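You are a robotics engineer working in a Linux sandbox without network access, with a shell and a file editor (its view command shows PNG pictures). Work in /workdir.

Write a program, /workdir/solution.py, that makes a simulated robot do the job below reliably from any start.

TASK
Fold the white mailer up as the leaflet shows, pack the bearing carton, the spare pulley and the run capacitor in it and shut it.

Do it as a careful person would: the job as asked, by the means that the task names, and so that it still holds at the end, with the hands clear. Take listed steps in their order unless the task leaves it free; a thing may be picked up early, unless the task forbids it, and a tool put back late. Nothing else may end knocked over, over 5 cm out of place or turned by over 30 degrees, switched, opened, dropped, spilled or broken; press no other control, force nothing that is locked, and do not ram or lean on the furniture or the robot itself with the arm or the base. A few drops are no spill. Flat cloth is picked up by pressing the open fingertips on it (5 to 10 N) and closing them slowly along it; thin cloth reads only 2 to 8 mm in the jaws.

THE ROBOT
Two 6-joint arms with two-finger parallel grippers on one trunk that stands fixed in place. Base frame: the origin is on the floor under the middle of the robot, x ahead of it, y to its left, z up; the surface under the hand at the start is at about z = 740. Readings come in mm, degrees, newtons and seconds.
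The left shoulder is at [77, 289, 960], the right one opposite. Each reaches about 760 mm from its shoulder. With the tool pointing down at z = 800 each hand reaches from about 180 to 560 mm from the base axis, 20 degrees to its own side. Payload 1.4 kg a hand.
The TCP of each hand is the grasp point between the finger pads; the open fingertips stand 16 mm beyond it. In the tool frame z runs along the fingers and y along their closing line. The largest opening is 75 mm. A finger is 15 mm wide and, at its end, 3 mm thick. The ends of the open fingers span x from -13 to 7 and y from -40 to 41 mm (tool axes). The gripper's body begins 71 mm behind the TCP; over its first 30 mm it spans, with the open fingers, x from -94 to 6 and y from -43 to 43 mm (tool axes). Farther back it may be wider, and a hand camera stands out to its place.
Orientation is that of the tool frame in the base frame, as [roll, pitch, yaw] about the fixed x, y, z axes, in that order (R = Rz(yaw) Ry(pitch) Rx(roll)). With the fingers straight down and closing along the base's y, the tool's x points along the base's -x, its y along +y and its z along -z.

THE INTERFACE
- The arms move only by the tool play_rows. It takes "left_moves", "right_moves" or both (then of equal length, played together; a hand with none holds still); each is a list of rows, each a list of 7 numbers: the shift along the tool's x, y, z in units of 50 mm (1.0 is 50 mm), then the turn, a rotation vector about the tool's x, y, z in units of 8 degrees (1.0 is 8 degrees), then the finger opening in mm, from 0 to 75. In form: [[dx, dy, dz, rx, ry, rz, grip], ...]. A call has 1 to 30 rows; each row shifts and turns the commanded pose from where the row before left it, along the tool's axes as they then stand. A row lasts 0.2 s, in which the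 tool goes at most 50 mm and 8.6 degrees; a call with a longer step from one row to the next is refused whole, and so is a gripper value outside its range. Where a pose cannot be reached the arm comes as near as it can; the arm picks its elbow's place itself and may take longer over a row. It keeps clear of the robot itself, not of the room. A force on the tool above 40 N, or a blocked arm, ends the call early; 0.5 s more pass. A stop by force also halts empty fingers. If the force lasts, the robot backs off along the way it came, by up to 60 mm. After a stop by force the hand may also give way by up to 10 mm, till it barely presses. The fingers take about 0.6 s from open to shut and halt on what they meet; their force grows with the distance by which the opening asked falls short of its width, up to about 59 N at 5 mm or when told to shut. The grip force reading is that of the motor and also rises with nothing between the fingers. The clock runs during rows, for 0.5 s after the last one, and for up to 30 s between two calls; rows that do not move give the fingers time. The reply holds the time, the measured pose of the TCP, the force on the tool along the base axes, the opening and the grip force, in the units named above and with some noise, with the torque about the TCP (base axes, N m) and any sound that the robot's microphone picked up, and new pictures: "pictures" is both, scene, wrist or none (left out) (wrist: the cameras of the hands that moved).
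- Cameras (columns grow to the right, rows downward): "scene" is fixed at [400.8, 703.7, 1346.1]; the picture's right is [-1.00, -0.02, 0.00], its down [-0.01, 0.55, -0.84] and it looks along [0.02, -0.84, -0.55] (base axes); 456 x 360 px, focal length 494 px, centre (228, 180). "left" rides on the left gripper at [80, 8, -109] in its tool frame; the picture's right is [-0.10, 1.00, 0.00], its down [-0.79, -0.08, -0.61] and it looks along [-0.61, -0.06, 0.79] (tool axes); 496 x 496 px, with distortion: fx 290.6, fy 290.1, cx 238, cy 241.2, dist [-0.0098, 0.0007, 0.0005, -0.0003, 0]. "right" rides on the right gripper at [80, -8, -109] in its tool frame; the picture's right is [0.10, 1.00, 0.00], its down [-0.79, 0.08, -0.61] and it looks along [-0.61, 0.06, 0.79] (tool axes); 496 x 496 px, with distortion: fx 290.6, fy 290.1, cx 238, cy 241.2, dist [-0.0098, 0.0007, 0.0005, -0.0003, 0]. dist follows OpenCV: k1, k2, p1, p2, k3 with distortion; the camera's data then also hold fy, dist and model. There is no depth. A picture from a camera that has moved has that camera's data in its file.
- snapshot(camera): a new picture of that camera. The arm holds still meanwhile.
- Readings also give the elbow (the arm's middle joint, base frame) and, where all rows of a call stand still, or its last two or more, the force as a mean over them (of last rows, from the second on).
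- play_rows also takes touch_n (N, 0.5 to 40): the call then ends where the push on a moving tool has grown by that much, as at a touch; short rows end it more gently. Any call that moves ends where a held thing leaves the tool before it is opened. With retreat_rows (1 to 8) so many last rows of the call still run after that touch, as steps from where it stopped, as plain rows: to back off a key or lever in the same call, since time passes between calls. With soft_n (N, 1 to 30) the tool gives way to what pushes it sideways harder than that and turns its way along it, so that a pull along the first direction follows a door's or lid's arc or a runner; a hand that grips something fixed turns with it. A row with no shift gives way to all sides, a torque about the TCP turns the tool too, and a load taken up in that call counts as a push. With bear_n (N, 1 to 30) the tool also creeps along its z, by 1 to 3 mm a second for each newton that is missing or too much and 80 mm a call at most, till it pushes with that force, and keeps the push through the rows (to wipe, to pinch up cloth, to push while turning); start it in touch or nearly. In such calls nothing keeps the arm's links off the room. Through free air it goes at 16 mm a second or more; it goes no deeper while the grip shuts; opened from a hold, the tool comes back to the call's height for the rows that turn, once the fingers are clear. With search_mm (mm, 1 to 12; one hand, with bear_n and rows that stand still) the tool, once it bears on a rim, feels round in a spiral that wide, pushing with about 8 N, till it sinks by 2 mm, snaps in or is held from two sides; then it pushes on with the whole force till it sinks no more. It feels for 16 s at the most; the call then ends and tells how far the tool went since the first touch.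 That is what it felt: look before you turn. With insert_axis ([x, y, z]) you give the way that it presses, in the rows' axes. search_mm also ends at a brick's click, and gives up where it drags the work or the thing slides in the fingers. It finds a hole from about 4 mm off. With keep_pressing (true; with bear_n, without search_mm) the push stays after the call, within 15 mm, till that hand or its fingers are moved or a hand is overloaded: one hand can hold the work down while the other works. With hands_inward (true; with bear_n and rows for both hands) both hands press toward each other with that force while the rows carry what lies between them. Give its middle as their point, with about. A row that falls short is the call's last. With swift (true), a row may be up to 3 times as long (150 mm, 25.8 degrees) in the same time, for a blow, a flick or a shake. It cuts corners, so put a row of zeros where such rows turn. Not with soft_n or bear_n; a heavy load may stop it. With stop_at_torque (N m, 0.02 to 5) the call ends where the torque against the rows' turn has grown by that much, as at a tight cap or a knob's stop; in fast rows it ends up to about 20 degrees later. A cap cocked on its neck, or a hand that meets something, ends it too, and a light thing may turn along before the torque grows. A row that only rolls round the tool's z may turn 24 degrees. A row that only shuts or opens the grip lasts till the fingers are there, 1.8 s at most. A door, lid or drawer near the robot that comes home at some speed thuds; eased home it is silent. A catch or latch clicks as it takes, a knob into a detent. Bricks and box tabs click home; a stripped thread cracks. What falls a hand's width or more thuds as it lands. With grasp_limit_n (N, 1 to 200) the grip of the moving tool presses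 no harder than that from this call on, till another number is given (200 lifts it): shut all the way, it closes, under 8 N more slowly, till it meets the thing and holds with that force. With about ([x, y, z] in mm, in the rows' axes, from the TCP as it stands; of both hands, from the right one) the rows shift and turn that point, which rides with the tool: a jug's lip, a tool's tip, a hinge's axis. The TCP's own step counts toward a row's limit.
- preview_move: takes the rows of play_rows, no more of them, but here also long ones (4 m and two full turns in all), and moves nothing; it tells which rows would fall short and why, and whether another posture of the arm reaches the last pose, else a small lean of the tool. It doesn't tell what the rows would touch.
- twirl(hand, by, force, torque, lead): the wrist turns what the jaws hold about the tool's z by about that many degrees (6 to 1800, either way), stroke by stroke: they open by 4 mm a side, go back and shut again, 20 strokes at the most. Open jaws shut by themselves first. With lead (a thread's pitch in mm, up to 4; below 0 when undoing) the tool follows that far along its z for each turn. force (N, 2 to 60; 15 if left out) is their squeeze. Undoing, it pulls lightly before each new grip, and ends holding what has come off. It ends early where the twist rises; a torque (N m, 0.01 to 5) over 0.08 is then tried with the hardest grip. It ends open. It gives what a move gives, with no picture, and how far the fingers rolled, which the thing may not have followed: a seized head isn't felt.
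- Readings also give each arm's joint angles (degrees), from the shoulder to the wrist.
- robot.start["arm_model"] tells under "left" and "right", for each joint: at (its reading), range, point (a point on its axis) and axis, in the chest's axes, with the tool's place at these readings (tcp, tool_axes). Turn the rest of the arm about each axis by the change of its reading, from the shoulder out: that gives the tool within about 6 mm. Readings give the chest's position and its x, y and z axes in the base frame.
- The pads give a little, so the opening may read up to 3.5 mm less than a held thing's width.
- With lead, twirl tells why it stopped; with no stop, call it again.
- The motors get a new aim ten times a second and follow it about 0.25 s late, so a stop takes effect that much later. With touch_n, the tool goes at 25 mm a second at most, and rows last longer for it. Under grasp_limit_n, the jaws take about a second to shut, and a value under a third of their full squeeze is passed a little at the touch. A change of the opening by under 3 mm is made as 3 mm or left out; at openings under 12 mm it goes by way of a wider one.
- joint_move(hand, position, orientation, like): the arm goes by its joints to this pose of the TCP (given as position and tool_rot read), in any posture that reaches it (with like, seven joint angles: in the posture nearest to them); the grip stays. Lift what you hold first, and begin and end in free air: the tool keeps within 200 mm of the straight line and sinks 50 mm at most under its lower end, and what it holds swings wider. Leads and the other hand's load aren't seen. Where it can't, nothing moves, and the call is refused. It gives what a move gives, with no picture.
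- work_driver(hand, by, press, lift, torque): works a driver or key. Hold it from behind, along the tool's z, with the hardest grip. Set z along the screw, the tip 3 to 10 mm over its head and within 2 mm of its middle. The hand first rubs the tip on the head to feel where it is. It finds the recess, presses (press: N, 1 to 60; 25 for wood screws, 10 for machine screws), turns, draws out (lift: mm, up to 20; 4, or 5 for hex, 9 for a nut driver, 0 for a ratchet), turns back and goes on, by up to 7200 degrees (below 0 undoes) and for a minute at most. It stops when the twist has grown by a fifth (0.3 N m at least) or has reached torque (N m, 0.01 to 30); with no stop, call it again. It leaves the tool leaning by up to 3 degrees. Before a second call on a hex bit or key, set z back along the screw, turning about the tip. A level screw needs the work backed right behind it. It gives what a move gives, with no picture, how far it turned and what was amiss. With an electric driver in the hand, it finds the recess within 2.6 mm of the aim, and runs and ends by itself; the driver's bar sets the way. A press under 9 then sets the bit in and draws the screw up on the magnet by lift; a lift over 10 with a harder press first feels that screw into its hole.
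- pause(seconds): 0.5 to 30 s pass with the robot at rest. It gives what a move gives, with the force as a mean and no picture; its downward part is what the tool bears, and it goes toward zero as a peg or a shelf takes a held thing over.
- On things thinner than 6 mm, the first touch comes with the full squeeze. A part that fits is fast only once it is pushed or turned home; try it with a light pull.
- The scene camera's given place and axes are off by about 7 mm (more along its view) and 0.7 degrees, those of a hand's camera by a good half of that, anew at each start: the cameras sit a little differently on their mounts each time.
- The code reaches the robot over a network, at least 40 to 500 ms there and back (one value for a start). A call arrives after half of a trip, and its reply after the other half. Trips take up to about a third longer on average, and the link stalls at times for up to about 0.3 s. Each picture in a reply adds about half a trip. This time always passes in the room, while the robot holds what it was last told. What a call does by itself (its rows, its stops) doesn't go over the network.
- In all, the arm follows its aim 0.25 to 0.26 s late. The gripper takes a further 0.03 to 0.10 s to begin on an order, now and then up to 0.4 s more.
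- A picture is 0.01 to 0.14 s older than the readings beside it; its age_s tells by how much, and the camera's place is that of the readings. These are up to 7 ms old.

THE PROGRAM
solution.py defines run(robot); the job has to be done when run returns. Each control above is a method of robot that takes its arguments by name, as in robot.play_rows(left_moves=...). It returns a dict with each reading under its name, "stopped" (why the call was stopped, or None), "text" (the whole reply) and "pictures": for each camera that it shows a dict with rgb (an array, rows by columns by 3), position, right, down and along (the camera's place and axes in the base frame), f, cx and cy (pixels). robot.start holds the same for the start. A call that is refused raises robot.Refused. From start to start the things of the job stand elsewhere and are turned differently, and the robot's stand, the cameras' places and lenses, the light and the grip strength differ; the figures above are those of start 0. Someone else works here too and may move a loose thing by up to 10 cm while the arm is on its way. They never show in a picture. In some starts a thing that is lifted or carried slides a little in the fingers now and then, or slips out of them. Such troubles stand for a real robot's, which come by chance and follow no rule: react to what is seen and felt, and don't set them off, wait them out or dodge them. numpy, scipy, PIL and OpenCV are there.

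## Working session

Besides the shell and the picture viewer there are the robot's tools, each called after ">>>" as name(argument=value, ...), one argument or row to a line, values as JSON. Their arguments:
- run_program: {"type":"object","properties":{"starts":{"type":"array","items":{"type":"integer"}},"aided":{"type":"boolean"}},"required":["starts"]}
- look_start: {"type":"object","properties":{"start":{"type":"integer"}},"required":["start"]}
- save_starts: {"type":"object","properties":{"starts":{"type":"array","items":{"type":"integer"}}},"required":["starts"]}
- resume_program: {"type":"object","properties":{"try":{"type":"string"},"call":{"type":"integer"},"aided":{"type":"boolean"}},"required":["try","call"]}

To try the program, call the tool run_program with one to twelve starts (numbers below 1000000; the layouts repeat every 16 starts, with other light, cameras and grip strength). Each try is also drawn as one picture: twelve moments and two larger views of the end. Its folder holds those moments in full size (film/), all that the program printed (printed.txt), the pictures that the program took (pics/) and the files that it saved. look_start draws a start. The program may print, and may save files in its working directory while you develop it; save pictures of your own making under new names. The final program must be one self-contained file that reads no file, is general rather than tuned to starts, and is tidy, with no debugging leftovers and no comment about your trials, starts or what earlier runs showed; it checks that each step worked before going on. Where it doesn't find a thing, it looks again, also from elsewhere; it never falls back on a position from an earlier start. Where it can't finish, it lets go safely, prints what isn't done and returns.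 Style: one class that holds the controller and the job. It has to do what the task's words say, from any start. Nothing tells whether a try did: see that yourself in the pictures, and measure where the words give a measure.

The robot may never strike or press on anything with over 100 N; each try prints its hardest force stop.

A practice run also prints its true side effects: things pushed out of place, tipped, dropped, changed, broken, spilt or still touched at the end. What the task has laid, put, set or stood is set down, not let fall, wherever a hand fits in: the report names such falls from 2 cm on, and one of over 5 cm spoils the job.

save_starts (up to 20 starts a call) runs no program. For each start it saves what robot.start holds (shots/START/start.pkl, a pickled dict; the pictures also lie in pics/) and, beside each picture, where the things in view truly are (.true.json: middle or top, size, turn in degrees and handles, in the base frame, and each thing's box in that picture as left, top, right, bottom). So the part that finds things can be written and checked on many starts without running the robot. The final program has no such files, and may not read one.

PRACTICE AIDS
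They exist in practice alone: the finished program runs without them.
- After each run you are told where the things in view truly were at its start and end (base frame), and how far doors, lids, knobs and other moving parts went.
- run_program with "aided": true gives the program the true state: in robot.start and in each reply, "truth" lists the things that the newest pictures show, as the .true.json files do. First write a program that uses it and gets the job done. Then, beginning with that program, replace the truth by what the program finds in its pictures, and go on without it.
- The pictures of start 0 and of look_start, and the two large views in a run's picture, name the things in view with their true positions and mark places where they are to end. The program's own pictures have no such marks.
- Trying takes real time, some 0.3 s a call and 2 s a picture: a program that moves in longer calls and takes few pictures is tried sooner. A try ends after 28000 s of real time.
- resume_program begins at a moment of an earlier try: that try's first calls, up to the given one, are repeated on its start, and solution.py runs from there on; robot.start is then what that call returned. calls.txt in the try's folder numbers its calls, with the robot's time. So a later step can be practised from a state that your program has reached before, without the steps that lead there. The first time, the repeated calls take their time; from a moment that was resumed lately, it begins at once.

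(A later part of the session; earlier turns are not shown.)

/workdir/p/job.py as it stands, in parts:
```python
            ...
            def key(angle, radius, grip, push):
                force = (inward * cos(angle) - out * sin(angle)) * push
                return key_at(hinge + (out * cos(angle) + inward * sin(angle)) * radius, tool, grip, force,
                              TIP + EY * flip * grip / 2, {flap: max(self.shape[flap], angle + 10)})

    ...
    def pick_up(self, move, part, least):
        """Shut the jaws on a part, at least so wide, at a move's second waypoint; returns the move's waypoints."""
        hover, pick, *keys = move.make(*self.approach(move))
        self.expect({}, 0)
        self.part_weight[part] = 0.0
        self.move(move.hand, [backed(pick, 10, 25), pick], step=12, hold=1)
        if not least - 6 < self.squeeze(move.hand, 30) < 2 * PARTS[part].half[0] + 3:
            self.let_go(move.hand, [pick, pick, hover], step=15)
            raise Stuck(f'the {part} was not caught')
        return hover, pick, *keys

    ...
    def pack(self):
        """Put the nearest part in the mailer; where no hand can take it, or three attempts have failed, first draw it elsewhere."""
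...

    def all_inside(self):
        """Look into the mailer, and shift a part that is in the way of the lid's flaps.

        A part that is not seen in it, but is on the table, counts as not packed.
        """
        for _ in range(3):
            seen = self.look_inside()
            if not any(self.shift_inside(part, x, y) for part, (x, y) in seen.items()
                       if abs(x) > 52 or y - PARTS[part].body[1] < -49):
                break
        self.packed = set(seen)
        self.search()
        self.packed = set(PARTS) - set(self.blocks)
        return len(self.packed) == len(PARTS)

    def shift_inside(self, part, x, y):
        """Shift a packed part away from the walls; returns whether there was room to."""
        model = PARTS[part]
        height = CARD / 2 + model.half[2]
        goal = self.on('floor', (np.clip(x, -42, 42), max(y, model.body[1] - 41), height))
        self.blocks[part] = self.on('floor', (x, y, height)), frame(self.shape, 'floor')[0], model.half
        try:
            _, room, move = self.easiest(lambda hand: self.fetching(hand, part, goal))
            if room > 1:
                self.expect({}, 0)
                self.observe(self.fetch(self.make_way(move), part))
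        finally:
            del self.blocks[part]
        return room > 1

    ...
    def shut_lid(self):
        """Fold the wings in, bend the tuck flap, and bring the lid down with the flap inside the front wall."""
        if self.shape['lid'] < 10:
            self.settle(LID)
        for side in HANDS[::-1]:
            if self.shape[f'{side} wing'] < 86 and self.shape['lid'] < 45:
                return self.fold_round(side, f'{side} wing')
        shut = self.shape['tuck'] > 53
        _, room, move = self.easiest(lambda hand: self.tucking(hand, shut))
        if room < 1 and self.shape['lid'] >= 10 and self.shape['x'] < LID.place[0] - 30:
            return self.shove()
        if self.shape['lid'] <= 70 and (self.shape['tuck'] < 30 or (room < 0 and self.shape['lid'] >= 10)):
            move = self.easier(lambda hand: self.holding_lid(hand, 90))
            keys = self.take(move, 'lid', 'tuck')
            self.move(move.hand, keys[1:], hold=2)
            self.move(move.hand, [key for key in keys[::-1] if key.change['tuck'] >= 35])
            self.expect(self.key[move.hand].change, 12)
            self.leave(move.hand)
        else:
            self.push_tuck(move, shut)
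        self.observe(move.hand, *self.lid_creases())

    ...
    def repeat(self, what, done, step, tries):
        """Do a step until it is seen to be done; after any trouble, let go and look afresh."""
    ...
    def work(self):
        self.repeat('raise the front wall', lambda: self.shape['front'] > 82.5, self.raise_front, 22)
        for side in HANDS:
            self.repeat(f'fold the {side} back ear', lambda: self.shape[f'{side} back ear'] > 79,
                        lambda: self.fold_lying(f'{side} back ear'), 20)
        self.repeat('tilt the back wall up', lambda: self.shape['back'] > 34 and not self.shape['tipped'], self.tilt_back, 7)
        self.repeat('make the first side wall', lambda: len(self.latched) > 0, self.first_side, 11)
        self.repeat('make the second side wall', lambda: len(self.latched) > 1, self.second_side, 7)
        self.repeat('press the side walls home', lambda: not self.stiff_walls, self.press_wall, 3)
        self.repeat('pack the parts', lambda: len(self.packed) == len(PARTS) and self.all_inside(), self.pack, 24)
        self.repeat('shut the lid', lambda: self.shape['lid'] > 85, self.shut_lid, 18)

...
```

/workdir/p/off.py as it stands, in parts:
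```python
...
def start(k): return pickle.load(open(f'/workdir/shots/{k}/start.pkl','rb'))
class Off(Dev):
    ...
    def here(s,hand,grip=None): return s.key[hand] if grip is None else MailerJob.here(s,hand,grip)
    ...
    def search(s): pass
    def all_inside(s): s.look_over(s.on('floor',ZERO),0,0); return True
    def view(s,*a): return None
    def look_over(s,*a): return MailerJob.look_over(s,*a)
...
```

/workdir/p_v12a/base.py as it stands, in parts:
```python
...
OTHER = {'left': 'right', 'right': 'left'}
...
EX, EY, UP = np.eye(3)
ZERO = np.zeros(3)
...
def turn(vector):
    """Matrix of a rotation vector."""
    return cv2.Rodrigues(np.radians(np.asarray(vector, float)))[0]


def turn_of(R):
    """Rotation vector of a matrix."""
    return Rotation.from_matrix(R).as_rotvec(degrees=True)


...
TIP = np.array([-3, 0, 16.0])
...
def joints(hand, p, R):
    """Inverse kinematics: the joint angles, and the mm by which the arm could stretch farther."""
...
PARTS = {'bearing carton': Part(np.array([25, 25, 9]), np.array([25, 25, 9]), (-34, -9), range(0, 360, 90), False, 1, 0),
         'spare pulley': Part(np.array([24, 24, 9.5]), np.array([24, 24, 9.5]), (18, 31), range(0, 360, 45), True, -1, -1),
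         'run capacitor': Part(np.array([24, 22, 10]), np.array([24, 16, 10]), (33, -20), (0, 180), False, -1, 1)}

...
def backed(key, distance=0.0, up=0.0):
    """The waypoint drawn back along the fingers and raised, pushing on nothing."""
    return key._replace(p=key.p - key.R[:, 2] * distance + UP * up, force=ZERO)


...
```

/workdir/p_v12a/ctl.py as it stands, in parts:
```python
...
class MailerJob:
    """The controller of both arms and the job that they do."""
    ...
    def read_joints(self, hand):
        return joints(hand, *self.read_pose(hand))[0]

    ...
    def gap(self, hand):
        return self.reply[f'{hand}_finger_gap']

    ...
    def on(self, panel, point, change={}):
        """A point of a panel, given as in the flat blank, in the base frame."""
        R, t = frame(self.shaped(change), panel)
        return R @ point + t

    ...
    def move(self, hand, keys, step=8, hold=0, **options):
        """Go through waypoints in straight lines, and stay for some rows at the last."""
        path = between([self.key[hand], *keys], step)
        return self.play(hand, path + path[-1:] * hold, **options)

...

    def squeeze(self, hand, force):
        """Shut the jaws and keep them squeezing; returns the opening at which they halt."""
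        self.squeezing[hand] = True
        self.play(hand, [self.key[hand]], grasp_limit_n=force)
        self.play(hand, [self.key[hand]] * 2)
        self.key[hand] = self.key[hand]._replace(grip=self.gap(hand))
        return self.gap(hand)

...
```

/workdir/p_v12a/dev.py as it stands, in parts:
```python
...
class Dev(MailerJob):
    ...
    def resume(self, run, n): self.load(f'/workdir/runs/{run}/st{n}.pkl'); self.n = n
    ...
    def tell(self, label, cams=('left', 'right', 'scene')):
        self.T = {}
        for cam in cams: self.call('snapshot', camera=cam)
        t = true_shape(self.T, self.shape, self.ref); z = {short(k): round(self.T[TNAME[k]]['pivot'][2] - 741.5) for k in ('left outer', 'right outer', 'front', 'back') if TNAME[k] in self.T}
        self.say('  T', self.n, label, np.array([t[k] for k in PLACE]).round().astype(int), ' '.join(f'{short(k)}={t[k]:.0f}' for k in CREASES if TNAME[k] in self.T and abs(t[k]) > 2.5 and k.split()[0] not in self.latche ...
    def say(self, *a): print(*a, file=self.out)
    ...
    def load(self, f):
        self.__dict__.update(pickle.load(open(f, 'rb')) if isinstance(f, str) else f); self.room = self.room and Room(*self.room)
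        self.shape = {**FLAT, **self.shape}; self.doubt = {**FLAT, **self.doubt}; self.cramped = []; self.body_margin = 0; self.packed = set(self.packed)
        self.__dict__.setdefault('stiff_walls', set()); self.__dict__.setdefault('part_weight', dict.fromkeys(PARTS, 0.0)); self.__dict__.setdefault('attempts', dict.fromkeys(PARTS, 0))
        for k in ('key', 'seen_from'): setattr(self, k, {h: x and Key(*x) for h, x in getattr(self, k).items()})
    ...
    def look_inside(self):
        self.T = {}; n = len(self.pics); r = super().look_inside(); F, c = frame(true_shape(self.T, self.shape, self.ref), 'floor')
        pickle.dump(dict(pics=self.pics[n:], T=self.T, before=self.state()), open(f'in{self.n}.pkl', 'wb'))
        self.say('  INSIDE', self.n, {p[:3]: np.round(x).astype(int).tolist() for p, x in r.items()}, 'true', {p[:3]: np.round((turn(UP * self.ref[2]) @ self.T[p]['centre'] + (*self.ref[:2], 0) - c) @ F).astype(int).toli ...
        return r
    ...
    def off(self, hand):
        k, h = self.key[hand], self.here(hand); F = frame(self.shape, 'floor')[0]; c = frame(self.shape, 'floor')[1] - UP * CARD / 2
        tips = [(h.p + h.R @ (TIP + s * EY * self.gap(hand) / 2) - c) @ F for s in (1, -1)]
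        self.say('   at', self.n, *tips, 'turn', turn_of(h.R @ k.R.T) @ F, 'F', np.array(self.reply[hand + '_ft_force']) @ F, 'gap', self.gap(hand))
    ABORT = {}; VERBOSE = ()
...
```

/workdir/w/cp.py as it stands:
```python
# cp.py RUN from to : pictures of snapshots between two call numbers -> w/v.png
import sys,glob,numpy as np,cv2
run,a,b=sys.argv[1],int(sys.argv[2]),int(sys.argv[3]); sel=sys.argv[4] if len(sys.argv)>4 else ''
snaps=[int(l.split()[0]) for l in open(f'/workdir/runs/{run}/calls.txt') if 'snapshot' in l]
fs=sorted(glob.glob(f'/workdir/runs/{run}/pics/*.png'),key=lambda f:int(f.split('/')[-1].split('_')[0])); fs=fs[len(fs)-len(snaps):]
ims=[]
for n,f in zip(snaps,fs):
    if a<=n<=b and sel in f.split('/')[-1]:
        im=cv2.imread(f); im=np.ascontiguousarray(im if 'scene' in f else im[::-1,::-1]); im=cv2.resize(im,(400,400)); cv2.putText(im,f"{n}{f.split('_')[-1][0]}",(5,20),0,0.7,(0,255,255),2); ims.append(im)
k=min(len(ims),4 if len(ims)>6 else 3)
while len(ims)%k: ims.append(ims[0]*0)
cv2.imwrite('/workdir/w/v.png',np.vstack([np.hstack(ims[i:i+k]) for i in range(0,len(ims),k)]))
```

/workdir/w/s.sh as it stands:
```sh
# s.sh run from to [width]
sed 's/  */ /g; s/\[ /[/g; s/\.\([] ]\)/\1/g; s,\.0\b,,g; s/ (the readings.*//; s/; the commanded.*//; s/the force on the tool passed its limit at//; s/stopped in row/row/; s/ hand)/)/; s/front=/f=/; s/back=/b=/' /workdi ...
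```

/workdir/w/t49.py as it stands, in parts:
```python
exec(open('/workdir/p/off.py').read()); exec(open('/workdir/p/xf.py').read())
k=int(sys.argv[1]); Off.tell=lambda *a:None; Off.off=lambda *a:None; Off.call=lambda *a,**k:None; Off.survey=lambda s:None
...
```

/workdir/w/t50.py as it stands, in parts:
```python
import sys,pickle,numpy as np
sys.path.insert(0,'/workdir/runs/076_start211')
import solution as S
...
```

```bash
cd /workdir; cat p/mk.sh; cat > p/x6.py <<'E'
def exp(c):
    t = c.robot.start['time_s']; c.say('TIME', t)
    if abs(t - 1122.7) < 3:
        c.resume('076_start211', 440); move = Dev.move
        def move2(s, hand, keys, **o):
            r = move(s, hand, keys, **o); f = sys._getframe(1)
            if f.f_code.co_name == 'pick_up': show(s, hand)
            return r
        def show(s, hand):
            s.tell('pick', (hand, OTHER[hand])); k, h = s.key[hand], s.here(hand); P = s.T.get('run capacitor')
            s.say('   key', k.p, 'here', h.p, 'turn', turn_of(h.R @ k.R.T), 'tip', h.p + h.R @ (TIP + 10 * EX), 'F', s.reply[hand + '_ft_force'], 'gap', s.gap(hand), 'part', P and (turn(UP * s.ref[2]) @ P['centre'] + (*s.ref[:2], 0), P['yaw']), 'est', s.blocks['run capacitor'][0], s.read_joints(hand))
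        squeeze = Dev.squeeze
        def squeeze2(s, hand, f):
            g = MailerJob.squeeze(s, hand, f); show(s, hand); return g
        Dev.move, Dev.squeeze = move2, squeeze2
        c.pack()
    else:
        c.resume('076_start208', 590); move = Dev.move
        def move2(s, hand, keys, **o):
            r = move(s, hand, keys, **o); f = sys._getframe(1)
            if f.f_code.co_name == 'push_tuck': s.tell('push', ('scene',))
            return r
        Dev.move = move2
        c.repeat('shut the lid', lambda: c.shape['lid'] > 85, c.shut_lid, 5)
E
sh p/mk.sh p/x6.py; grep -n "^590 \|^440 " runs/076_start208/calls.txt runs/076_start211/calls.txt
```

```text
cd /workdir; cat p/base.py p/sight.py p/ctl.py p/look.py p/job.py p/dev.py "$@" > solution.py; python3 -m py_compile solution.py
runs/076_start208/calls.txt:440:440 1074.4 s play_rows
runs/076_start208/calls.txt:590:590 1470.9 s snapshot
runs/076_start211/calls.txt:440:440 1122.7 s snapshot
runs/076_start211/calls.txt:590:590 1545.2 s snapshot
```

>>> resume_program(
  try="076_start211",
  call=440,
  aided=true,
)

```text
start 211: the program ran to its end; ended at 1160 s after 15 calls; force stops 2, the hardest at 40 N; side effects: none; picture: runs/077_start211/film.png
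truly, at the start (base frame, mm): white mailer middle [400.0, -198.0, 741.0], turned -119.0 degrees; bearing carton middle [587.0, 159.0, 749.0], turned -116.0 degrees; white mailer inside top [403.0, -200.0, 743.0], turned -119.0 degrees; spare pulley middle [696.0, -112.0, 749.0], turned -81.0 degrees; run capacitor middle [488.0, 90.0, 750.0], turned 167.0 degrees; white mailer right front ear middle [265.0, -256.0, 741.0], turned to -0.0 degrees (shut 90.0, open 0.0); white mailer right outer wall middle [339.0, -307.0, 741.0], turned to -0.0 degrees (shut 90.0, open 0.0); white mailer front wall middle [321.0, -154.0, 741.0], turned to 0.0 degrees (shut 90.0, open 0.0); white mailer right wall top middle [322.0, -338.0, 741.0], turned to 0.0 degrees (shut 90.0, open 0.0); white mailer right inner wall middle [305.0, -368.0, 741.0], turned to 0.0 degrees (shut 90.0, open 0.0); white mailer right back ear middle [421.0, -343.0, 741.0], turned to 0.0 degrees (shut 90.0, open 0.0); white mailer back wall middle [479.0, -242.0, 741.0], turned to -0.0 degrees (shut 90.0, open 0.0); white mailer left front ear middle [378.0, -53.0, 741.0], turned to -0.0 degrees (shut 90.0, open 0.0); white mailer left outer wall middle [460.0, -89.0, 741.0], turned to -0.0 degrees (shut 90.0, open 0.0); white mailer right lid wing middle [506.0, -378.0, 741.0], turned to 0.0 degrees (shut 90.0, open 0.0); white mailer left back ear middle [534.0, -140.0, 741.0], turned to 0.0 degrees (shut 90.0, open 0.0)
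truly, at the end (base frame, mm): white mailer middle [386.0, -151.0, 741.0], turned -94.0 degrees; bearing carton middle [587.0, 159.0, 749.0], turned -116.0 degrees; white mailer inside top [390.0, -151.0, 743.0], turned -94.0 degrees; spare pulley middle [634.0, -112.0, 749.0], turned -81.0 degrees; run capacitor middle [500.0, 130.0, 750.0], turned 143.0 degrees; white mailer left lid wing middle [454.0, -50.0, 863.0], turned to -0.7 degrees (shut 90.0, open 0.0); white mailer left outer wall middle [393.0, -58.0, 773.0], turned to 89.6 degrees (shut 90.0, open 0.0); white mailer left wall top middle [392.0, -61.0, 804.0], turned to 93.1 degrees (shut 90.0, open 0.0); white mailer back wall middle [446.0, -155.0, 773.0], turned to 89.3 degrees (shut 90.0, open 0.0); white mailer lid middle [447.0, -155.0, 862.0], turned to -0.3 degrees (shut 90.0, open 0.0); white mailer front wall middle [327.0, -147.0, 773.0], turned to 89.3 degrees (shut 90.0, open 0.0); white mailer tuck flap middle [449.0, -155.0, 947.0], turned to -0.0 degrees (shut 90.0, open 0.0); white mailer right back ear middle [414.0, -243.0, 772.0], turned to 89.5 degrees (shut 90.0, open 0.0); white mailer right inner wall middle [381.0, -237.0, 773.0], turned to 85.8 degrees (shut 90.0, open 0.0); white mailer right wall top middle [381.0, -241.0, 804.0], turned to 93.5 degrees (shut 90.0, open 0.0); white mailer right outer wall middle [380.0, -244.0, 773.0], turned to 89.6 degrees (shut 90.0, open 0.0)
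truly, parts that move: white mailer right front ear turns from 90 (shut) to 0 (open) degrees: -0 at the start, -27.6 to 157.9 on the way, 89.5 at the end; white mailer right outer wall turns from 90 (shut) to 0 (open) degrees: -0 at the start, -0 to 90.4 on the way, 89.6 at the end; white mailer front wall turns from 90 (shut) to 0 (open) degrees: 0 at the start, 0 to 149 on the way, 89.3 at the end; white mailer right wall top turns from 90 (shut) to 0 (open) degrees: 0 at the start, -0.1 to 99.3 on the way, 93.5 at the end; white mailer right inner wall turns from 90 (shut) to 0 (open) degrees: 0 at the start, -0.1 to 106.4 on the way, 85.8 at the end; white mailer right back ear turns from 90 (shut) to 0 (open) degrees: 0 at the start, 0 to 159 on the way, 89.5 at the end; white mailer back wall turns from 90 (shut) to 0 (open) degrees: -0 at the start, -0.2 to 92.3 on the way, 89.3 at the end; white mailer left front ear turns from 90 (shut) to 0 (open) degrees: -0 at the start, -27.6 to 147.4 on the way, 89.5 at the end
```

```bash
cd /workdir; cut -c1-330 runs/077_start211/out.txt; python3 w/cp.py 077_start211 441 460 right
```

```text
TIME 1122.7
  plan r carrying q7 gap2 (0, -1) [28. -1.]
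# 446 r 3 [ 388 -155  -94] front=89 back=89   
  T 450 pick [ 388 -155  -94] front=89 back=89 {'lo': 0, 'front': 0, 'back': 0}
   key [491.9  82.  760.9] here [485.6  95.9 773. ] turn [3.4 0.1 0.5] tip [486.2  98.  755.7] F [-2.7, -2.1, 9.2] gap 75.0 part (array([516.8, 106.1, 750. ]), 148.0) est [495.1  87.1 750. ] [ 41.4  64.5 -34.4  29.1  12.4 -15.4]
  T 454 pick [ 388 -155  -94] front=89 back=89 {'lo': 0, 'front': 0, 'back': 0}
   key [491.9  82.  760.9] here [488.6  89.9 759.4] turn [ 2.7  0.4 -0.1] tip [489.1  91.8 742.1] F [0.3, -1.0, 4.0] gap 0.0 part (array([501.9, 125.2, 750. ]), 143.0) est [495.1  87.1 750. ] [ 40.9  65.9 -34.3  28.2  12.2 -15.5]
STUCK the run capacitor was not caught
END 455 27s, in calls 24sTraceback (most recent call last):
  File "/workdir/w/cp.py", line 11, in <module>
    while len(ims)%k: ims.append(ims[0]*0)
          ~~~~~~~~^~
ZeroDivisionError: integer modulo by zero
```

>>> resume_program(
  try="076_start208",
  call=590,
  aided=true,
)

```text
start 208: the program ran to its end; ended at 1609 s after 93 calls; force stops 1, the hardest at 40 N; side effects: none; picture: runs/078_start208/film.png
truly, at the start (base frame, mm): white mailer middle [374.0, -138.0, 741.0], turned -129.0 degrees; bearing carton middle [509.0, 118.0, 749.0], turned 107.0 degrees; white mailer inside top [377.0, -140.0, 743.0], turned -129.0 degrees; spare pulley middle [564.0, -58.0, 749.0], turned -30.0 degrees; run capacitor middle [620.0, 89.0, 750.0], turned -49.0 degrees; white mailer front wall middle [304.0, -81.0, 741.0], turned to 0.0 degrees (shut 90.0, open 0.0); white mailer right front ear middle [232.0, -172.0, 741.0], turned to -0.0 degrees (shut 90.0, open 0.0); white mailer right outer wall middle [296.0, -235.0, 741.0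], turned to -0.0 degrees (shut 90.0, open 0.0); white mailer right wall top middle [274.0, -262.0, 741.0], turned to 0.0 degrees (shut 90.0, open 0.0); white mailer right inner wall middle [252.0, -289.0, 741.0], turned to 0.0 degrees (shut 90.0, open 0.0); white mailer back wall middle [445.0, -195.0, 741.0], turned to -0.0 degrees (shut 90.0, open 0.0); white mailer right back ear middle [371.0, -284.0, 741.0], turned to 0.0 degrees (shut 90.0, open 0.0); white mailer left front ear middle [378.0, 9.0, 741.0], turned to -0.0 degrees (shut 90.0, open 0.0); white mailer left outer wall middle [453.0, -40.0, 741.0], turned to -0.0 degrees (shut 90.0, open 0.0); white mailer left wall top middle [475.0, -13.0, 741.0], turned to 0.0 degrees (shut 90.0, open 0.0); white mailer left back ear middle [517.0, -103.0, 741.0], turned to 0.0 degrees (shut 90.0, open 0.0)
truly, at the end (base frame, mm): white mailer middle [409.0, -153.0, 741.0], turned -96.0 degrees; spare pulley middle [422.0, -174.0, 752.0], turned 11.0 degrees; run capacitor middle [371.0, -192.0, 753.0], turned -103.0 degrees; white mailer left wall top middle [419.0, -63.0, 804.0], turned to 92.7 degrees (shut 90.0, open 0.0); white mailer left lid wing middle [415.0, -71.0, 789.0], turned to 90.6 degrees (shut 90.0, open 0.0); white mailer left front ear middle [386.0, -60.0, 772.0], turned to 89.5 degrees (shut 90.0, open 0.0); white mailer left outer wall middle [420.0, -60.0, 773.0], turned to 89.6 degrees (shut 90.0, open 0.0); white mailer left inner wall middle [419.0, -67.0, 773.0], turned to 86.7 degrees (shut 90.0, open 0.0); white mailer lid middle [410.0, -153.0, 812.0], turned to 81.1 degrees (shut 90.0, open 0.0); white mailer tuck flap middle [354.0, -147.0, 792.0], turned to 97.2 degrees (shut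 90.0, open 0.0); white mailer front wall middle [350.0, -146.0, 773.0], turned to 89.0 degrees (shut 90.0, open 0.0); white mailer back wall middle [467.0, -159.0, 773.0], turned to 91.2 degrees (shut 90.0, open 0.0); white mailer right wall top middle [400.0, -243.0, 804.0], turned to 93.3 degrees (shut 90.0, open 0.0); white mailer right lid wing middle [398.0, -232.0, 789.0], turned to 94.1 degrees (shut 90.0, open 0.0); white mailer right outer wall middle [399.0, -246.0, 773.0], turned to 89.6 degrees (shut 90.0, open 0.0); white mailer right inner wall middle [400.0, -239.0, 773.0], turned to 86.0 degrees (shut 90.0, open 0.0)
truly, parts that move: white mailer front wall turns from 90 (shut) to 0 (open) degrees: 0 at the start, 0 to 148.4 on the way, 89 at the end; white mailer right front ear turns from 90 (shut) to 0 (open) degrees: -0 at the start, -25.1 to 160.9 on the way, 89.5 at the end; white mailer right outer wall turns from 90 (shut) to 0 (open) degrees: -0 at the start, -0 to 90.4 on the way, 89.6 at the end; white mailer right wall top turns from 90 (shut) to 0 (open) degrees: 0 at the start, 0 to 99.9 on the way, 93.3 at the end; white mailer right inner wall turns from 90 (shut) to 0 (open) degrees: 0 at the start, 0 to 108.8 on the way, 86 at the end; white mailer back wall turns from 90 (shut) to 0 (open) degrees: -0 at the start, -0.8 to 92.1 on the way, 91.2 at the end; white mailer right back ear turns from 90 (shut) to 0 (open) degrees: 0 at the start, 0 to 159.4 on the way, 89.5 at the end; white mailer left front ear turns from 90 (shut) to 0 (open) degrees: -0 at the start, -25.1 to 147.6 on the way, 89.5 at the end
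```

```bash
cd /workdir; sh w/s.sh 078_start208 0 2000 170 | cut -c1-150; sed -n 441,460p runs/077_start211/calls.txt; ls runs/077_start211/pics
```

```text
TIME 1470.9
 plan r tucking q7 gap19 1 [-3 -13]
# 599 r 3 [440 -151 -94] f=90 b=91 lid=21 tuck=43 lw=91 rw=94 
 T 602 push [441 -151 -94] f=90 b=91 lid=24 tuck=44 {'lo': 0, 'front': 0, 'back': 0}
 T 604 push [441 -151 -94] f=90 b=91 lid=31 tuck=54 {'lo': 0, 'front': 0, 'back': 0}
 T 606 push [441 -151 -94] f=90 b=91 lid=34 tuck=65 {'lo': 0, 'front': 0, 'back': 0}
 T 608 push [440 -151 -94] f=90 b=91 lid=35 tuck=80 {'lo': 0, 'front': 0, 'back': 0}
 T 610 push [441 -151 -94] f=90 b=91 lid=35 tuck=98 {'lo': 0, 'front': 0, 'back': 0}
 T 612 push [441 -152 -94] f=90 b=91 lid=34 tuck=92 {'lo': 0, 'front': 0, 'back': 0}
 T 614 push [441 -152 -94] f=90 b=91 lid=33 tuck=74 {'lo': 0, 'front': 0, 'back': 0}
 T 616 push [441 -151 -94] f=90 b=91 lid=31 tuck=58 {'lo': 0, 'front': 0, 'back': 0}
 T 618 push [441 -152 -94] f=90 b=91 lid=21 tuck=50 {'lo': 0, 'front': 0, 'back': 0}
# 621 r 2 [441 -151 -94] f=90 b=91 lid=21 tuck=50 lw=91 rw=94 !! lid:5 rw:-5 
 plan r tucking q7 gap39 -1 [-0 -19]
 T 627 push [441 -151 -94] f=90 b=91 lid=25 tuck=56 {'lo': 0, 'front': 0, 'back': 0}
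 T 629 push [441 -151 -94] f=90 b=91 lid=30 tuck=67 {'lo': 0, 'front': 0, 'back': 0}
 T 631 push [441 -151 -94] f=90 b=91 lid=32 tuck=79 {'lo': 0, 'front': 0, 'back': 0}
 T 633 push [441 -151 -94] f=90 b=91 lid=33 tuck=92 {'lo': 0, 'front': 0, 'back': 0}
 T 635 push [441 -151 -94] f=90 b=90 lid=33 tuck=108 {'lo': 0, 'front': 0, 'back': 0}
 T 637 push [441 -151 -94] f=90 b=90 lid=33 tuck=104 {'lo': 0, 'front': 0, 'back': 0}
 T 639 push [441 -151 -94] f=90 b=90 lid=32 tuck=88 {'lo': 0, 'front': 0, 'back': 0}
 T 641 push [441 -152 -94] f=90 b=90 lid=30 tuck=72 {'lo': 0, 'front': 0, 'back': 0}
 T 643 push [441 -152 -94] f=90 b=90 lid=21 tuck=57 {'lo': 0, 'front': 0, 'back': 0}
# 646 r 2 [440 -150 -93] f=90 b=90 lid=21 tuck=57 lw=91 rw=94 !! x:-4 
 plan r tucking q8 gap18 1 [6 -11]
 T 652 push [440 -151 -93] f=90 b=90 lid=23 tuck=63 {'lo': 0, 'front': 0, 'back': 0}
 T 654 push [441 -151 -93] f=90 b=90 lid=27 tuck=75 {'lo': 0, 'front': 0, 'back': 0}
 T 656 push [440 -151 -93] f=90 b=90 lid=29 tuck=86 {'lo': 0, 'front': 0, 'back': 0}
 T 658 push [441 -151 -93] f=90 b=90 lid=30 tuck=95 {'lo': 0, 'front': 0, 'back': 0}
 T 660 push [441 -151 -93] f=90 b=90 lid=30 tuck=104 {'lo': 0, 'front': 0, 'back': 0}
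 T 662 push [441 -151 -93] f=90 b=90 lid=35 tuck=110 {'lo': 0, 'front': 0, 'back': 0}
 T 665 push [441 -151 -93] f=90 b=91 lid=48 tuck=116 {'lo': 0, 'front': 0, 'back': 0}
 T 667 push [441 -151 -93] f=90 b=91 lid=66 tuck=115 {'lo': 0, 'front': 0, 'back': 0}
 T 669 push [442 -150 -94] f=90 b=91 lid=76 tuck=113 {'lo': 0, 'front': 0, 'back': 0}
 T 671 push [428 -151 -95] f=88 b=91 lid=71 tuck=102 {'lo': 0, 'front': 0, 'back': 0}
 T 673 push [428 -151 -95] f=89 b=91 lid=82 tuck=97 {'lo': 0, 'front': 0, 'back': 0}
 T 675 push [428 -151 -95] f=89 b=90 lid=82 tuck=96 {'lo': 0, 'front': 0, 'back': 0}
 T 677 push [426 -152 -96] f=89 b=91 lid=81 tuck=97 {'lo': 0, 'front': 0, 'back': 0}
# 683 r 4 [426 -152 -96] f=89 b=91 lid=81 tuck=97 lw=91 rw=94 !! lid:7 tuck:-10 
END 683 151s, in calls 126s
441 1130.5 s play_rows
442 1130.7 s snapshot
443 1131.0 s snapshot
444 1138.9 s play_rows
445 1140.0 s play_rows
446 1140.1 s snapshot
447 1146.8 s play_rows
448 1149.3 s play_rows
449 1149.5 s snapshot
450 1149.8 s snapshot
451 1153.6 s play_rows
452 1154.7 s play_rows
453 1154.9 s snapshot
454 1155.2 s snapshot
455 1159.5 s play_rows
495_right.json
495_right.png
497_right.json
497_right.png
498_left.json
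498_left.png
501_right.json
501_right.png
505_right.json
505_right.png
506_left.json
506_left.png
509_right.json
509_right.png
510_left.json
510_left.png
```

```bash
cd /workdir; python3 - <<'E'
import cv2,numpy as np,pickle
ims=[cv2.imread(f'runs/077_start211/pics/{n}.png')[::-1,::-1] for n in ('497_right','505_right','506_left','509_right')]
cv2.imwrite('w/v.png',np.vstack([np.hstack(ims[:2]),np.hstack(ims[2:])]))
for r,n in (('076_start208',505),('076_start208',519),('076_start208',533),('076_start208',551),('076_start208',570),('076_start208',590),('078_start208',599),('078_start208',621),('078_start208',646)):
    T=pickle.load(open(f'runs/{r}/ob{n}.pkl','rb'))['T']
    k=[k for k in T if 'inside' in k]
    if 'run capacitor' in T and k:
        d=np.array(T['run capacitor']['centre'])-T[k[0]].get('centre',T[k[0]].get('top')); print(n,d,T['run capacitor']['yaw'])
E
```

```text
505 [-28. -37.  10.] -85.0
519 [-28. -36.  10.] -85.0
533 [-37. -40.  10.] -101.0
551 [-38. -40.  10.] -101.0
570 [-40. -39.  10.] -101.0
590 [-42. -40.  10.] -101.0
599 [-41. -39.  10.] -101.0
```

View /workdir/w/v.png

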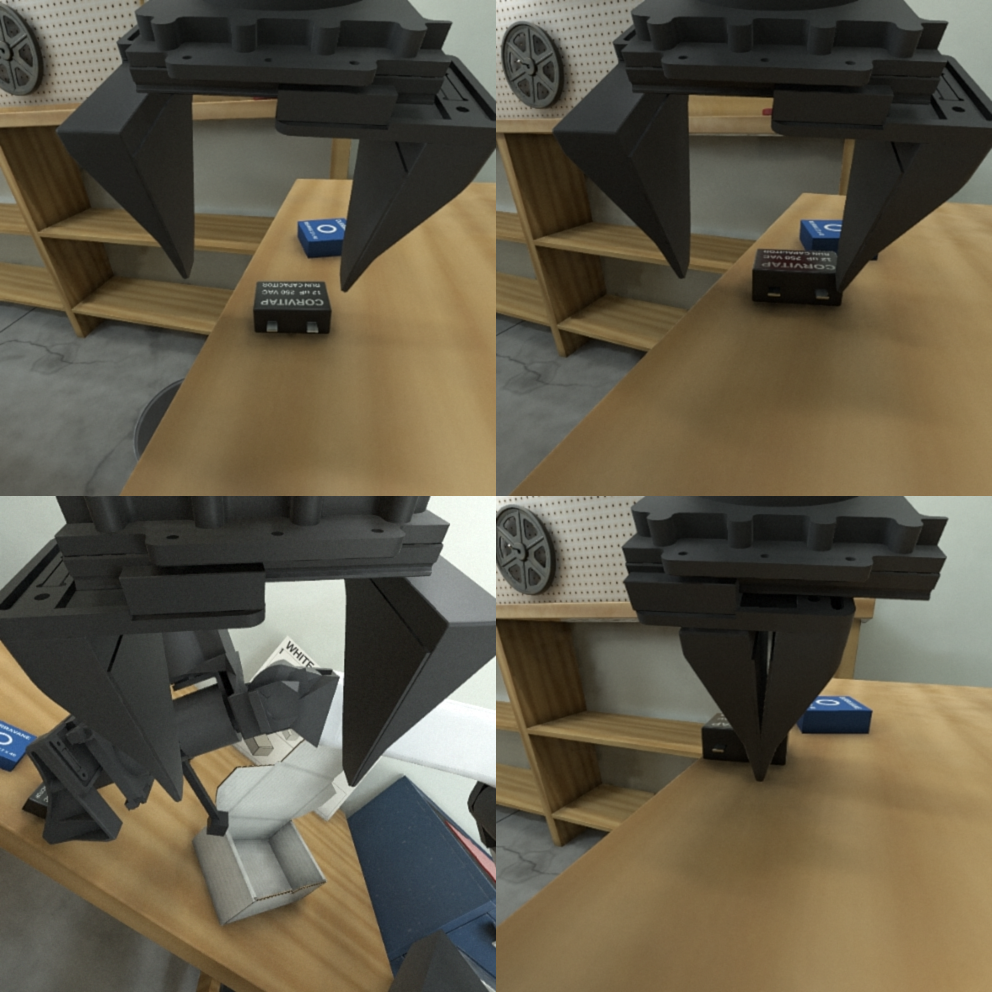

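```bash
cd /workdir; python3 - <<'E'
s=open('p/job.py').read()
old="""        self.move(move.hand, [backed(pick, 10, 25), pick], step=12, hold=1)
"""
new="""        near, across = backed(pick, 10, 25), pick.R[:, 1]
        self.move(move.hand, [near], step=12, hold=1)
        reached = self.here(move.hand)
        lag = (near.p + near.R @ TIP - reached.p - reached.R @ TIP) @ across
        aside = across * np.clip(lag - np.clip(lag, -2, 2), -9, 9)
        self.move(move.hand, [key._replace(p=key.p + aside) for key in (near, near, pick)], step=12, hold=1)
"""
assert old in s; s=s.replace(old,new)
s=s.replace('''        """Shut the jaws on a part, at least so wide, at a move's second waypoint; returns the move's waypoints."""
''','''        """Shut the jaws on a part, at least so wide, at a move's second waypoint; returns the move's waypoints.

        Just above the part, the hand makes up for its lag to the side, so that no finger comes down on it.
        """
''')
old=s[s.index("    def all_inside"):s.index("    def shift_inside")]
new='''    def tidy_inside(self):
        """Look into the mailer, and shift a part that is in the way of the lid's flaps; returns the parts seen."""
        for _ in range(3):
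            seen = self.look_inside()
            if not any(self.shift_inside(part, x, y) for part, (x, y) in seen.items()
                       if abs(x) > 52 or y - PARTS[part].body[1] < -49):
                break
        return set(seen)

    def all_inside(self):
        """Whether all parts are in the mailer; one that is not seen in it, but is on the table, counts as not packed."""
        self.packed = self.tidy_inside()
        self.search()
        self.packed = set(PARTS) - set(self.blocks)
        return len(self.packed) == len(PARTS)

'''
s=s.replace(old,new)
s=s.replace("""        shut = self.shape['tuck'] > 53
        _, room, move""","""        if self.shape['tuck'] < 30 and self.shape['lid'] < 10:
            self.tidy_inside()
        shut = self.shape['tuck'] > 53
        _, room, move""")
open('p/job.py','w').write(s)
s=open('p/off.py').read()
s=s.replace("    def view(s,*a)","    def tidy_inside(s): s.look_over(s.on('floor',ZERO),0,0); return set(PARTS)\n    def view(s,*a)"); open('p/off.py','w').write(s)
s=open('p/x6.py').read()
s=s.replace("        c.repeat('shut","        c.tidy_inside()\n        c.repeat('shut").replace("if f.f_code.co_name == 'push_tuck': s.tell('push', ('scene',))","pass")
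open('p/x6.py','w').write(s)
E
sh p/mk.sh p/x6.py; grep -n "def parts_inside" -A32 p/sight.py
```

```text
469:def parts_inside(view, shape):
470-    """Where in the folded mailer the parts lie.  In its shade, colour tells the carton and the pulley, print the capacitor."""
471-    floor, middle = frame(shape, 'floor')
472-    points = grid(middle + 20 * UP, floor, 82, 1)
473-    x, y = np.moveaxis((points - middle) @ floor, 2, 0)[:2]
474-    (red, weight), (warmth, _) = (from_above(view, image, points) for image in (view.red, view.warmth))
475-    hidden = (hits(shape, view.t, points.reshape(-1, 3)) < 0).any(0).reshape(x.shape)
476-    free = cv2.erode(((weight > 0) & ~hidden & (np.abs(y) < 57)).astype('u1'), np.ones((7, 7))) > 0
477-    if free.sum() < 6000:
478-        return {}
479-    cool = np.percentile(warmth[free], 60) - warmth
480-    blue = cv2.dilate(ramp(cool, 0.3, 0.6), np.ones((5, 5)))
481-    fine = cv2.blur(np.abs(cv2.GaussianBlur(red, (0, 0), 0.6) - cv2.GaussianBlur(red, (0, 0), 1.6)), (5, 5))
482-    found = {}
483-    for part, look, size in (('bearing carton', blue, 55), ('spare pulley', ramp(cool, 0.025, 0.07), 47),
484-                             ('run capacitor', ramp(fine / np.percentile(fine[free], 30), 1.7, 3.8), 37)):
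485-        disc = cv2.getStructuringElement(cv2.MORPH_ELLIPSE, (size, size))
486-        share = cv2.filter2D(look * free, -1, disc / disc.sum(), borderType=cv2.BORDER_CONSTANT)
487-        best = share > share.max() - 0.03
488-        if share.max() > 0.66:
489-            found[part] = x[best].mean(), y[best].mean()
490-            free &= np.hypot(x - found[part][0], y - found[part][1]) > 29
491-        free &= cv2.dilate(blue, np.ones((7, 7))) < 0.5
492-    return found
```

>>> resume_program(
  try="076_start211",
  call=440,
  aided=true,
)

```text
start 211: the program ran to its end; ended at 1161 s after 18 calls; force stops 0; side effects: none; picture: runs/079_start211/film.png
truly, at the start (base frame, mm): white mailer middle [400.0, -198.0, 741.0], turned -119.0 degrees; bearing carton middle [587.0, 159.0, 749.0], turned -116.0 degrees; white mailer inside top [403.0, -200.0, 743.0], turned -119.0 degrees; spare pulley middle [696.0, -112.0, 749.0], turned -81.0 degrees; run capacitor middle [488.0, 90.0, 750.0], turned 167.0 degrees; white mailer right front ear middle [265.0, -256.0, 741.0], turned to -0.0 degrees (shut 90.0, open 0.0); white mailer right outer wall middle [339.0, -307.0, 741.0], turned to -0.0 degrees (shut 90.0, open 0.0); white mailer front wall middle [321.0, -154.0, 741.0], turned to 0.0 degrees (shut 90.0, open 0.0); white mailer right wall top middle [322.0, -338.0, 741.0], turned to 0.0 degrees (shut 90.0, open 0.0); white mailer right inner wall middle [305.0, -368.0, 741.0], turned to 0.0 degrees (shut 90.0, open 0.0); white mailer right back ear middle [421.0, -343.0, 741.0], turned to 0.0 degrees (shut 90.0, open 0.0); white mailer back wall middle [479.0, -242.0, 741.0], turned to -0.0 degrees (shut 90.0, open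 0.0); white mailer left front ear middle [378.0, -53.0, 741.0], turned to -0.0 degrees (shut 90.0, open 0.0); white mailer left outer wall middle [460.0, -89.0, 741.0], turned to -0.0 degrees (shut 90.0, open 0.0); white mailer right lid wing middle [506.0, -378.0, 741.0], turned to 0.0 degrees (shut 90.0, open 0.0); white mailer left back ear middle [534.0, -140.0, 741.0], turned to 0.0 degrees (shut 90.0, open 0.0)
truly, at the end (base frame, mm): white mailer middle [386.0, -151.0, 741.0], turned -94.0 degrees; bearing carton middle [587.0, 159.0, 749.0], turned -116.0 degrees; white mailer inside top [390.0, -151.0, 743.0], turned -94.0 degrees; spare pulley middle [634.0, -112.0, 749.0], turned -81.0 degrees; run capacitor middle [511.0, 119.0, 750.0], turned 146.0 degrees; white mailer left lid wing middle [454.0, -50.0, 863.0], turned to -0.7 degrees (shut 90.0, open 0.0); white mailer left wall top middle [392.0, -61.0, 804.0], turned to 93.1 degrees (shut 90.0, open 0.0); white mailer left outer wall middle [393.0, -58.0, 773.0], turned to 89.6 degrees (shut 90.0, open 0.0); white mailer back wall middle [446.0, -155.0, 773.0], turned to 89.3 degrees (shut 90.0, open 0.0); white mailer lid middle [447.0, -155.0, 862.0], turned to -0.3 degrees (shut 90.0, open 0.0); white mailer front wall middle [327.0, -147.0, 773.0], turned to 89.3 degrees (shut 90.0, open 0.0); white mailer tuck flap middle [449.0, -155.0, 947.0], turned to -0.0 degrees (shut 90.0, open 0.0); white mailer right back ear middle [414.0, -243.0, 772.0], turned to 89.5 degrees (shut 90.0, open 0.0); white mailer right inner wall middle [381.0, -237.0, 773.0], turned to 85.8 degrees (shut 90.0, open 0.0); white mailer right wall top middle [381.0, -241.0, 804.0], turned to 93.5 degrees (shut 90.0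, open 0.0); white mailer right outer wall middle [380.0, -244.0, 773.0], turned to 89.6 degrees (shut 90.0, open 0.0)
truly, parts that move: white mailer right front ear turns from 90 (shut) to 0 (open) degrees: -0 at the start, -0 to 89.5 on the way, 89.5 at the end; white mailer right outer wall turns from 90 (shut) to 0 (open) degrees: -0 at the start, -0 to 89.6 on the way, 89.6 at the end; white mailer front wall turns from 90 (shut) to 0 (open) degrees: 0 at the start, 0 to 89.3 on the way, 89.3 at the end; white mailer right wall top turns from 90 (shut) to 0 (open) degrees: 0 at the start, 0 to 93.5 on the way, 93.5 at the end; white mailer right inner wall turns from 90 (shut) to 0 (open) degrees: 0 at the start, 0 to 85.8 on the way, 85.8 at the end; white mailer right back ear turns from 90 (shut) to 0 (open) degrees: 0 at the start, 0 to 89.5 on the way, 89.5 at the end; white mailer back wall turns from 90 (shut) to 0 (open) degrees: -0 at the start, -0 to 89.3 on the way, 89.3 at the end; white mailer left front ear turns from 90 (shut) to 0 (open) degrees: -0 at the start, -0 to -0 on the way, -0 at the end
```

```bash
cd /workdir; cut -c1-330 runs/079_start211/out.txt
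```

```text
TIME 1122.7
  plan r carrying q7 gap2 (0, -1) [28. -1.]
# 446 r 3 [ 388 -155  -94] front=89 back=89   
  T 450 pick [ 388 -155  -94] front=89 back=89 {'lo': 0, 'ro': 0, 'front': 0, 'back': 0}
   key [488.3  77.1 794.8] here [467.7  77.9 777.6] turn [0.3 4.6 0.5] tip [467.   79.  760.2] F [-0.4, -0.6, 1.0] gap 75.0 part (array([497.8,  88.2, 750. ]), 147.0) est [494.1  86.1 750. ] [ 41.   62.5 -33.   35.2  13.3 -15.6]
  T 453 pick [ 388 -155  -94] front=89 back=89 {'lo': 0, 'ro': 0, 'front': 0, 'back': 0}
   key [498.4  76.1 760.9] here [490.9  92.1 773. ] turn [3.5 0.5 0.7] tip [491.4  94.2 755.7] F [-1.6, -2.2, 7.7] gap 75.0 part (array([520.8, 104.1, 750. ]), 149.0) est [494.1  86.1 750. ] [ 40.6  65.3 -36.1  30.3  13.2 -16.1]
  T 457 pick [ 388 -155  -94] front=89 back=89 {'lo': 0, 'ro': 0, 'front': 0, 'back': 0}
   key [498.4  76.1 760.9] here [492.2  82.1 759.3] turn [2.1 1.  0.1] tip [492.5  83.8 741.9] F [1.2, -1.5, 4.8] gap 0.0 part (array([512.9, 114.1, 750. ]), 146.0) est [494.1  86.1 750. ] [ 40.   66.3 -35.4  30.   12.6 -16.5]
STUCK the run capacitor was not caught
END 458 30s, in calls 27s
```

```bash
cd /workdir; python3 - <<'E'
s=open('p/job.py').read()
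old=s[s.index("        near, across = backed(pick, 10, 25)"):s.index("        if not least - 6 <")]
new="""        near, across, aside = backed(pick, 10, 32), pick.R[:, 1], 0.0
        for _ in range(4):
            self.move(move.hand, [near._replace(p=near.p + across * aside)], step=12, hold=1)
            reached = self.here(move.hand)
            lag = (near.p + near.R @ TIP - reached.p - reached.R @ TIP) @ across
            if abs(lag) < 4:
                break
            aside = np.clip(aside + 0.9 * lag, -25, 25)
        pick = pick._replace(p=pick.p + across * aside)
        self.move(move.hand, [pick], step=12, hold=1)
"""
s=s.replace(old,new)
open('p/job.py','w').write(s)
E
sh p/mk.sh p/x6.py
```

```text
(no output)
```

>>> resume_program(
  try="076_start211",
  call=440,
  aided=true,
)

```text
start 211: the program ran to its end; ended at 1165 s after 24 calls; force stops 0; side effects: none; picture: runs/080_start211/film.png
truly, at the start (base frame, mm): white mailer middle [400.0, -198.0, 741.0], turned -119.0 degrees; bearing carton middle [587.0, 159.0, 749.0], turned -116.0 degrees; white mailer inside top [403.0, -200.0, 743.0], turned -119.0 degrees; spare pulley middle [696.0, -112.0, 749.0], turned -81.0 degrees; run capacitor middle [488.0, 90.0, 750.0], turned 167.0 degrees; white mailer right front ear middle [265.0, -256.0, 741.0], turned to -0.0 degrees (shut 90.0, open 0.0); white mailer right outer wall middle [339.0, -307.0, 741.0], turned to -0.0 degrees (shut 90.0, open 0.0); white mailer front wall middle [321.0, -154.0, 741.0], turned to 0.0 degrees (shut 90.0, open 0.0); white mailer right wall top middle [322.0, -338.0, 741.0], turned to 0.0 degrees (shut 90.0, open 0.0); white mailer right inner wall middle [305.0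, -368.0, 741.0], turned to 0.0 degrees (shut 90.0, open 0.0); white mailer right back ear middle [421.0, -343.0, 741.0], turned to 0.0 degrees (shut 90.0, open 0.0); white mailer back wall middle [479.0, -242.0, 741.0], turned to -0.0 degrees (shut 90.0, open 0.0); white mailer left front ear middle [378.0, -53.0, 741.0], turned to -0.0 degrees (shut 90.0, open 0.0); white mailer left outer wall middle [460.0, -89.0, 741.0], turned to -0.0 degrees (shut 90.0, open 0.0); white mailer right lid wing middle [506.0, -378.0, 741.0], turned to 0.0 degrees (shut 90.0, open 0.0); white mailer left back ear middle [534.0, -140.0, 741.0], turned to 0.0 degrees (shut 90.0, open 0.0)
truly, at the end (base frame, mm): white mailer middle [386.0, -151.0, 741.0], turned -94.0 degrees; bearing carton middle [587.0, 159.0, 749.0], turned -116.0 degrees; white mailer inside top [390.0, -151.0, 743.0], turned -94.0 degrees; spare pulley middle [634.0, -112.0, 749.0], turned -81.0 degrees; run capacitor middle [523.0, 111.0, 750.0], turned 159.0 degrees; white mailer left lid wing middle [454.0, -50.0, 863.0], turned to -0.7 degrees (shut 90.0, open 0.0); white mailer left wall top middle [392.0, -61.0, 804.0], turned to 93.1 degrees (shut 90.0, open 0.0); white mailer left outer wall middle [393.0, -58.0, 773.0], turned to 89.6 degrees (shut 90.0, open 0.0); white mailer back wall middle [446.0, -155.0, 773.0], turned to 89.3 degrees (shut 90.0, open 0.0); white mailer lid middle [447.0, -155.0, 862.0], turned to -0.3 degrees (shut 90.0, open 0.0); white mailer front wall middle [327.0, -147.0, 773.0], turned to 89.3 degrees (shut 90.0, open 0.0); white mailer tuck flap middle [449.0, -155.0, 947.0], turned to -0.0 degrees (shut 90.0, open 0.0); white mailer right back ear middle [414.0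, -243.0, 772.0], turned to 89.5 degrees (shut 90.0, open 0.0); white mailer right inner wall middle [381.0, -237.0, 773.0], turned to 85.8 degrees (shut 90.0, open 0.0); white mailer right wall top middle [381.0, -241.0, 804.0], turned to 93.5 degrees (shut 90.0, open 0.0); white mailer right outer wall middle [380.0, -244.0, 773.0], turned to 89.6 degrees (shut 90.0, open 0.0)
truly, parts that move: white mailer right front ear turns from 90 (shut) to 0 (open) degrees: -0 at the start, -0 to 89.5 on the way, 89.5 at the end; white mailer right outer wall turns from 90 (shut) to 0 (open) degrees: -0 at the start, -0 to 89.6 on the way, 89.6 at the end; white mailer front wall turns from 90 (shut) to 0 (open) degrees: 0 at the start, 0 to 89.3 on the way, 89.3 at the end; white mailer right wall top turns from 90 (shut) to 0 (open) degrees: 0 at the start, 0 to 93.5 on the way, 93.5 at the end; white mailer right inner wall turns from 90 (shut) to 0 (open) degrees: 0 at the start, 0 to 85.8 on the way, 85.8 at the end; white mailer right back ear turns from 90 (shut) to 0 (open) degrees: 0 at the start, 0 to 89.5 on the way, 89.5 at the end; white mailer back wall turns from 90 (shut) to 0 (open) degrees: -0 at the start, -0 to 89.3 on the way, 89.3 at the end; white mailer left front ear turns from 90 (shut) to 0 (open) degrees: -0 at the start, -0 to -0 on the way, -0 at the end
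```

```bash
cd /workdir; cut -c1-330 runs/080_start211/out.txt | grep -v "^  T "
```

```text
TIME 1122.7
  plan r carrying q7 gap2 (0, -1) [28. -1.]
# 446 r 3 [ 388 -155  -94] front=89 back=89   
   key [488.3  77.1 801.8] here [465.9  75.  778.9] turn [-0.   5.1  0.4] tip [465.   76.  761.5] F [-0.2, -0.3, 0.7] gap 75.0 part (array([493.8,  84.2, 750. ]), 147.0) est [494.1  86.1 750. ] [ 40.9  62.1 -32.7  35.9  13.4 -15.7]
   key [502.4  68.  801.8] here [479.6  71.2 779. ] turn [0.4 4.8 0.5] tip [478.8  72.4 761.6] F [-1.5, 0.1, -0.5] gap 75.0 part (array([502.8,  82.2, 750. ]), 153.0) est [494.1  86.1 750. ] [ 39.6  64.2 -36.7  37.6  14.  -16.9]
   key [506.3  65.5 801.8] here [484.9  68.9 778.3] turn [0.5 4.8 0.6] tip [484.   70.1 760.8] F [-0.7, -1.0, 0.6] gap 75.0 part (array([506.8,  80.2, 750. ]), 156.0) est [494.1  86.1 750. ] [ 39.   65.  -38.   38.1  14.4 -17.5]
   key [508.8  69.4 760.9] here [502.3  84.5 773.4] turn [3.9 0.3 0.8] tip [502.8  86.7 756.1] F [-0.8, -1.6, 7.5] gap 75.0 part (array([526.8,  95.1, 750. ]), 157.0) est [494.1  86.1 750. ] [ 39.2  66.1 -37.6  30.8  14.  -17.4]
   key [508.8  69.4 760.9] here [503.7  75.5 759.4] turn [2.1 0.6 0.2] tip [504.2  77.2 742. ] F [1.8, -0.8, 5.5] gap 0.0 part (array([524.8, 106.1, 750. ]), 159.0) est [494.1  86.1 750. ] [ 38.8  67.5 -37.6  30.9  13.  -17.8]
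STUCK the run capacitor was not caught
END 464 41s, in calls 38s
```

```bash
cd /workdir; python3 - <<'E'
s=open('p/job.py').read()
old=s[s.index("        near, across, aside = backed(pick, 10, 32)"):s.index("        if not least - 6 <")]
new="""        self.close_in(move.hand, [hover._replace(p=pick.p + (hover.p - pick.p) * share) for share in (0.7, 0.62, 0.4, 0.1, 0)])
"""
s=s.replace(old,new)
s=s.replace('''returns the move's waypoints.

        Just above the part, the hand makes up for its lag to the side, so that no finger comes down on it.
        """
''','''returns the move's waypoints."""
''')
open('p/job.py','w').write(s)
s=open('p/ctl.py').read()
s=s.replace('''    def squeeze(self''','''    def close_in(self, hand, keys):
        """Go through waypoints one by one, making up from each to the next for the lag of the soft joints."""
        shift, twist = ZERO, ZERO
        for key in keys:
            self.move(hand, [key._replace(p=key.p + shift, R=turn(twist) @ key.R)], step=12, hold=1)
            reached = self.here(hand)
            shift = np.clip(shift + 0.8 * (key.p - reached.p), -25, 25)
            twist = np.clip(twist + 0.8 * turn_of(key.R @ reached.R.T), -6, 6)

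    def squeeze(self''')
open('p/ctl.py','w').write(s)
s=open('p/x6.py').read()
s=s.replace("f.f_code.co_name == 'pick_up'","f.f_code.co_name == 'close_in'").replace("k, h = s.key[hand], s.here(hand)","k, h = sys._getframe(2).f_locals.get('key', s.key[hand]), s.here(hand)").replace("(hand, OTHER[hand]))","(hand,))")
open('p/x6.py','w').write(s)
E
sh p/mk.sh p/x6.py
```

```text
(no output)
```

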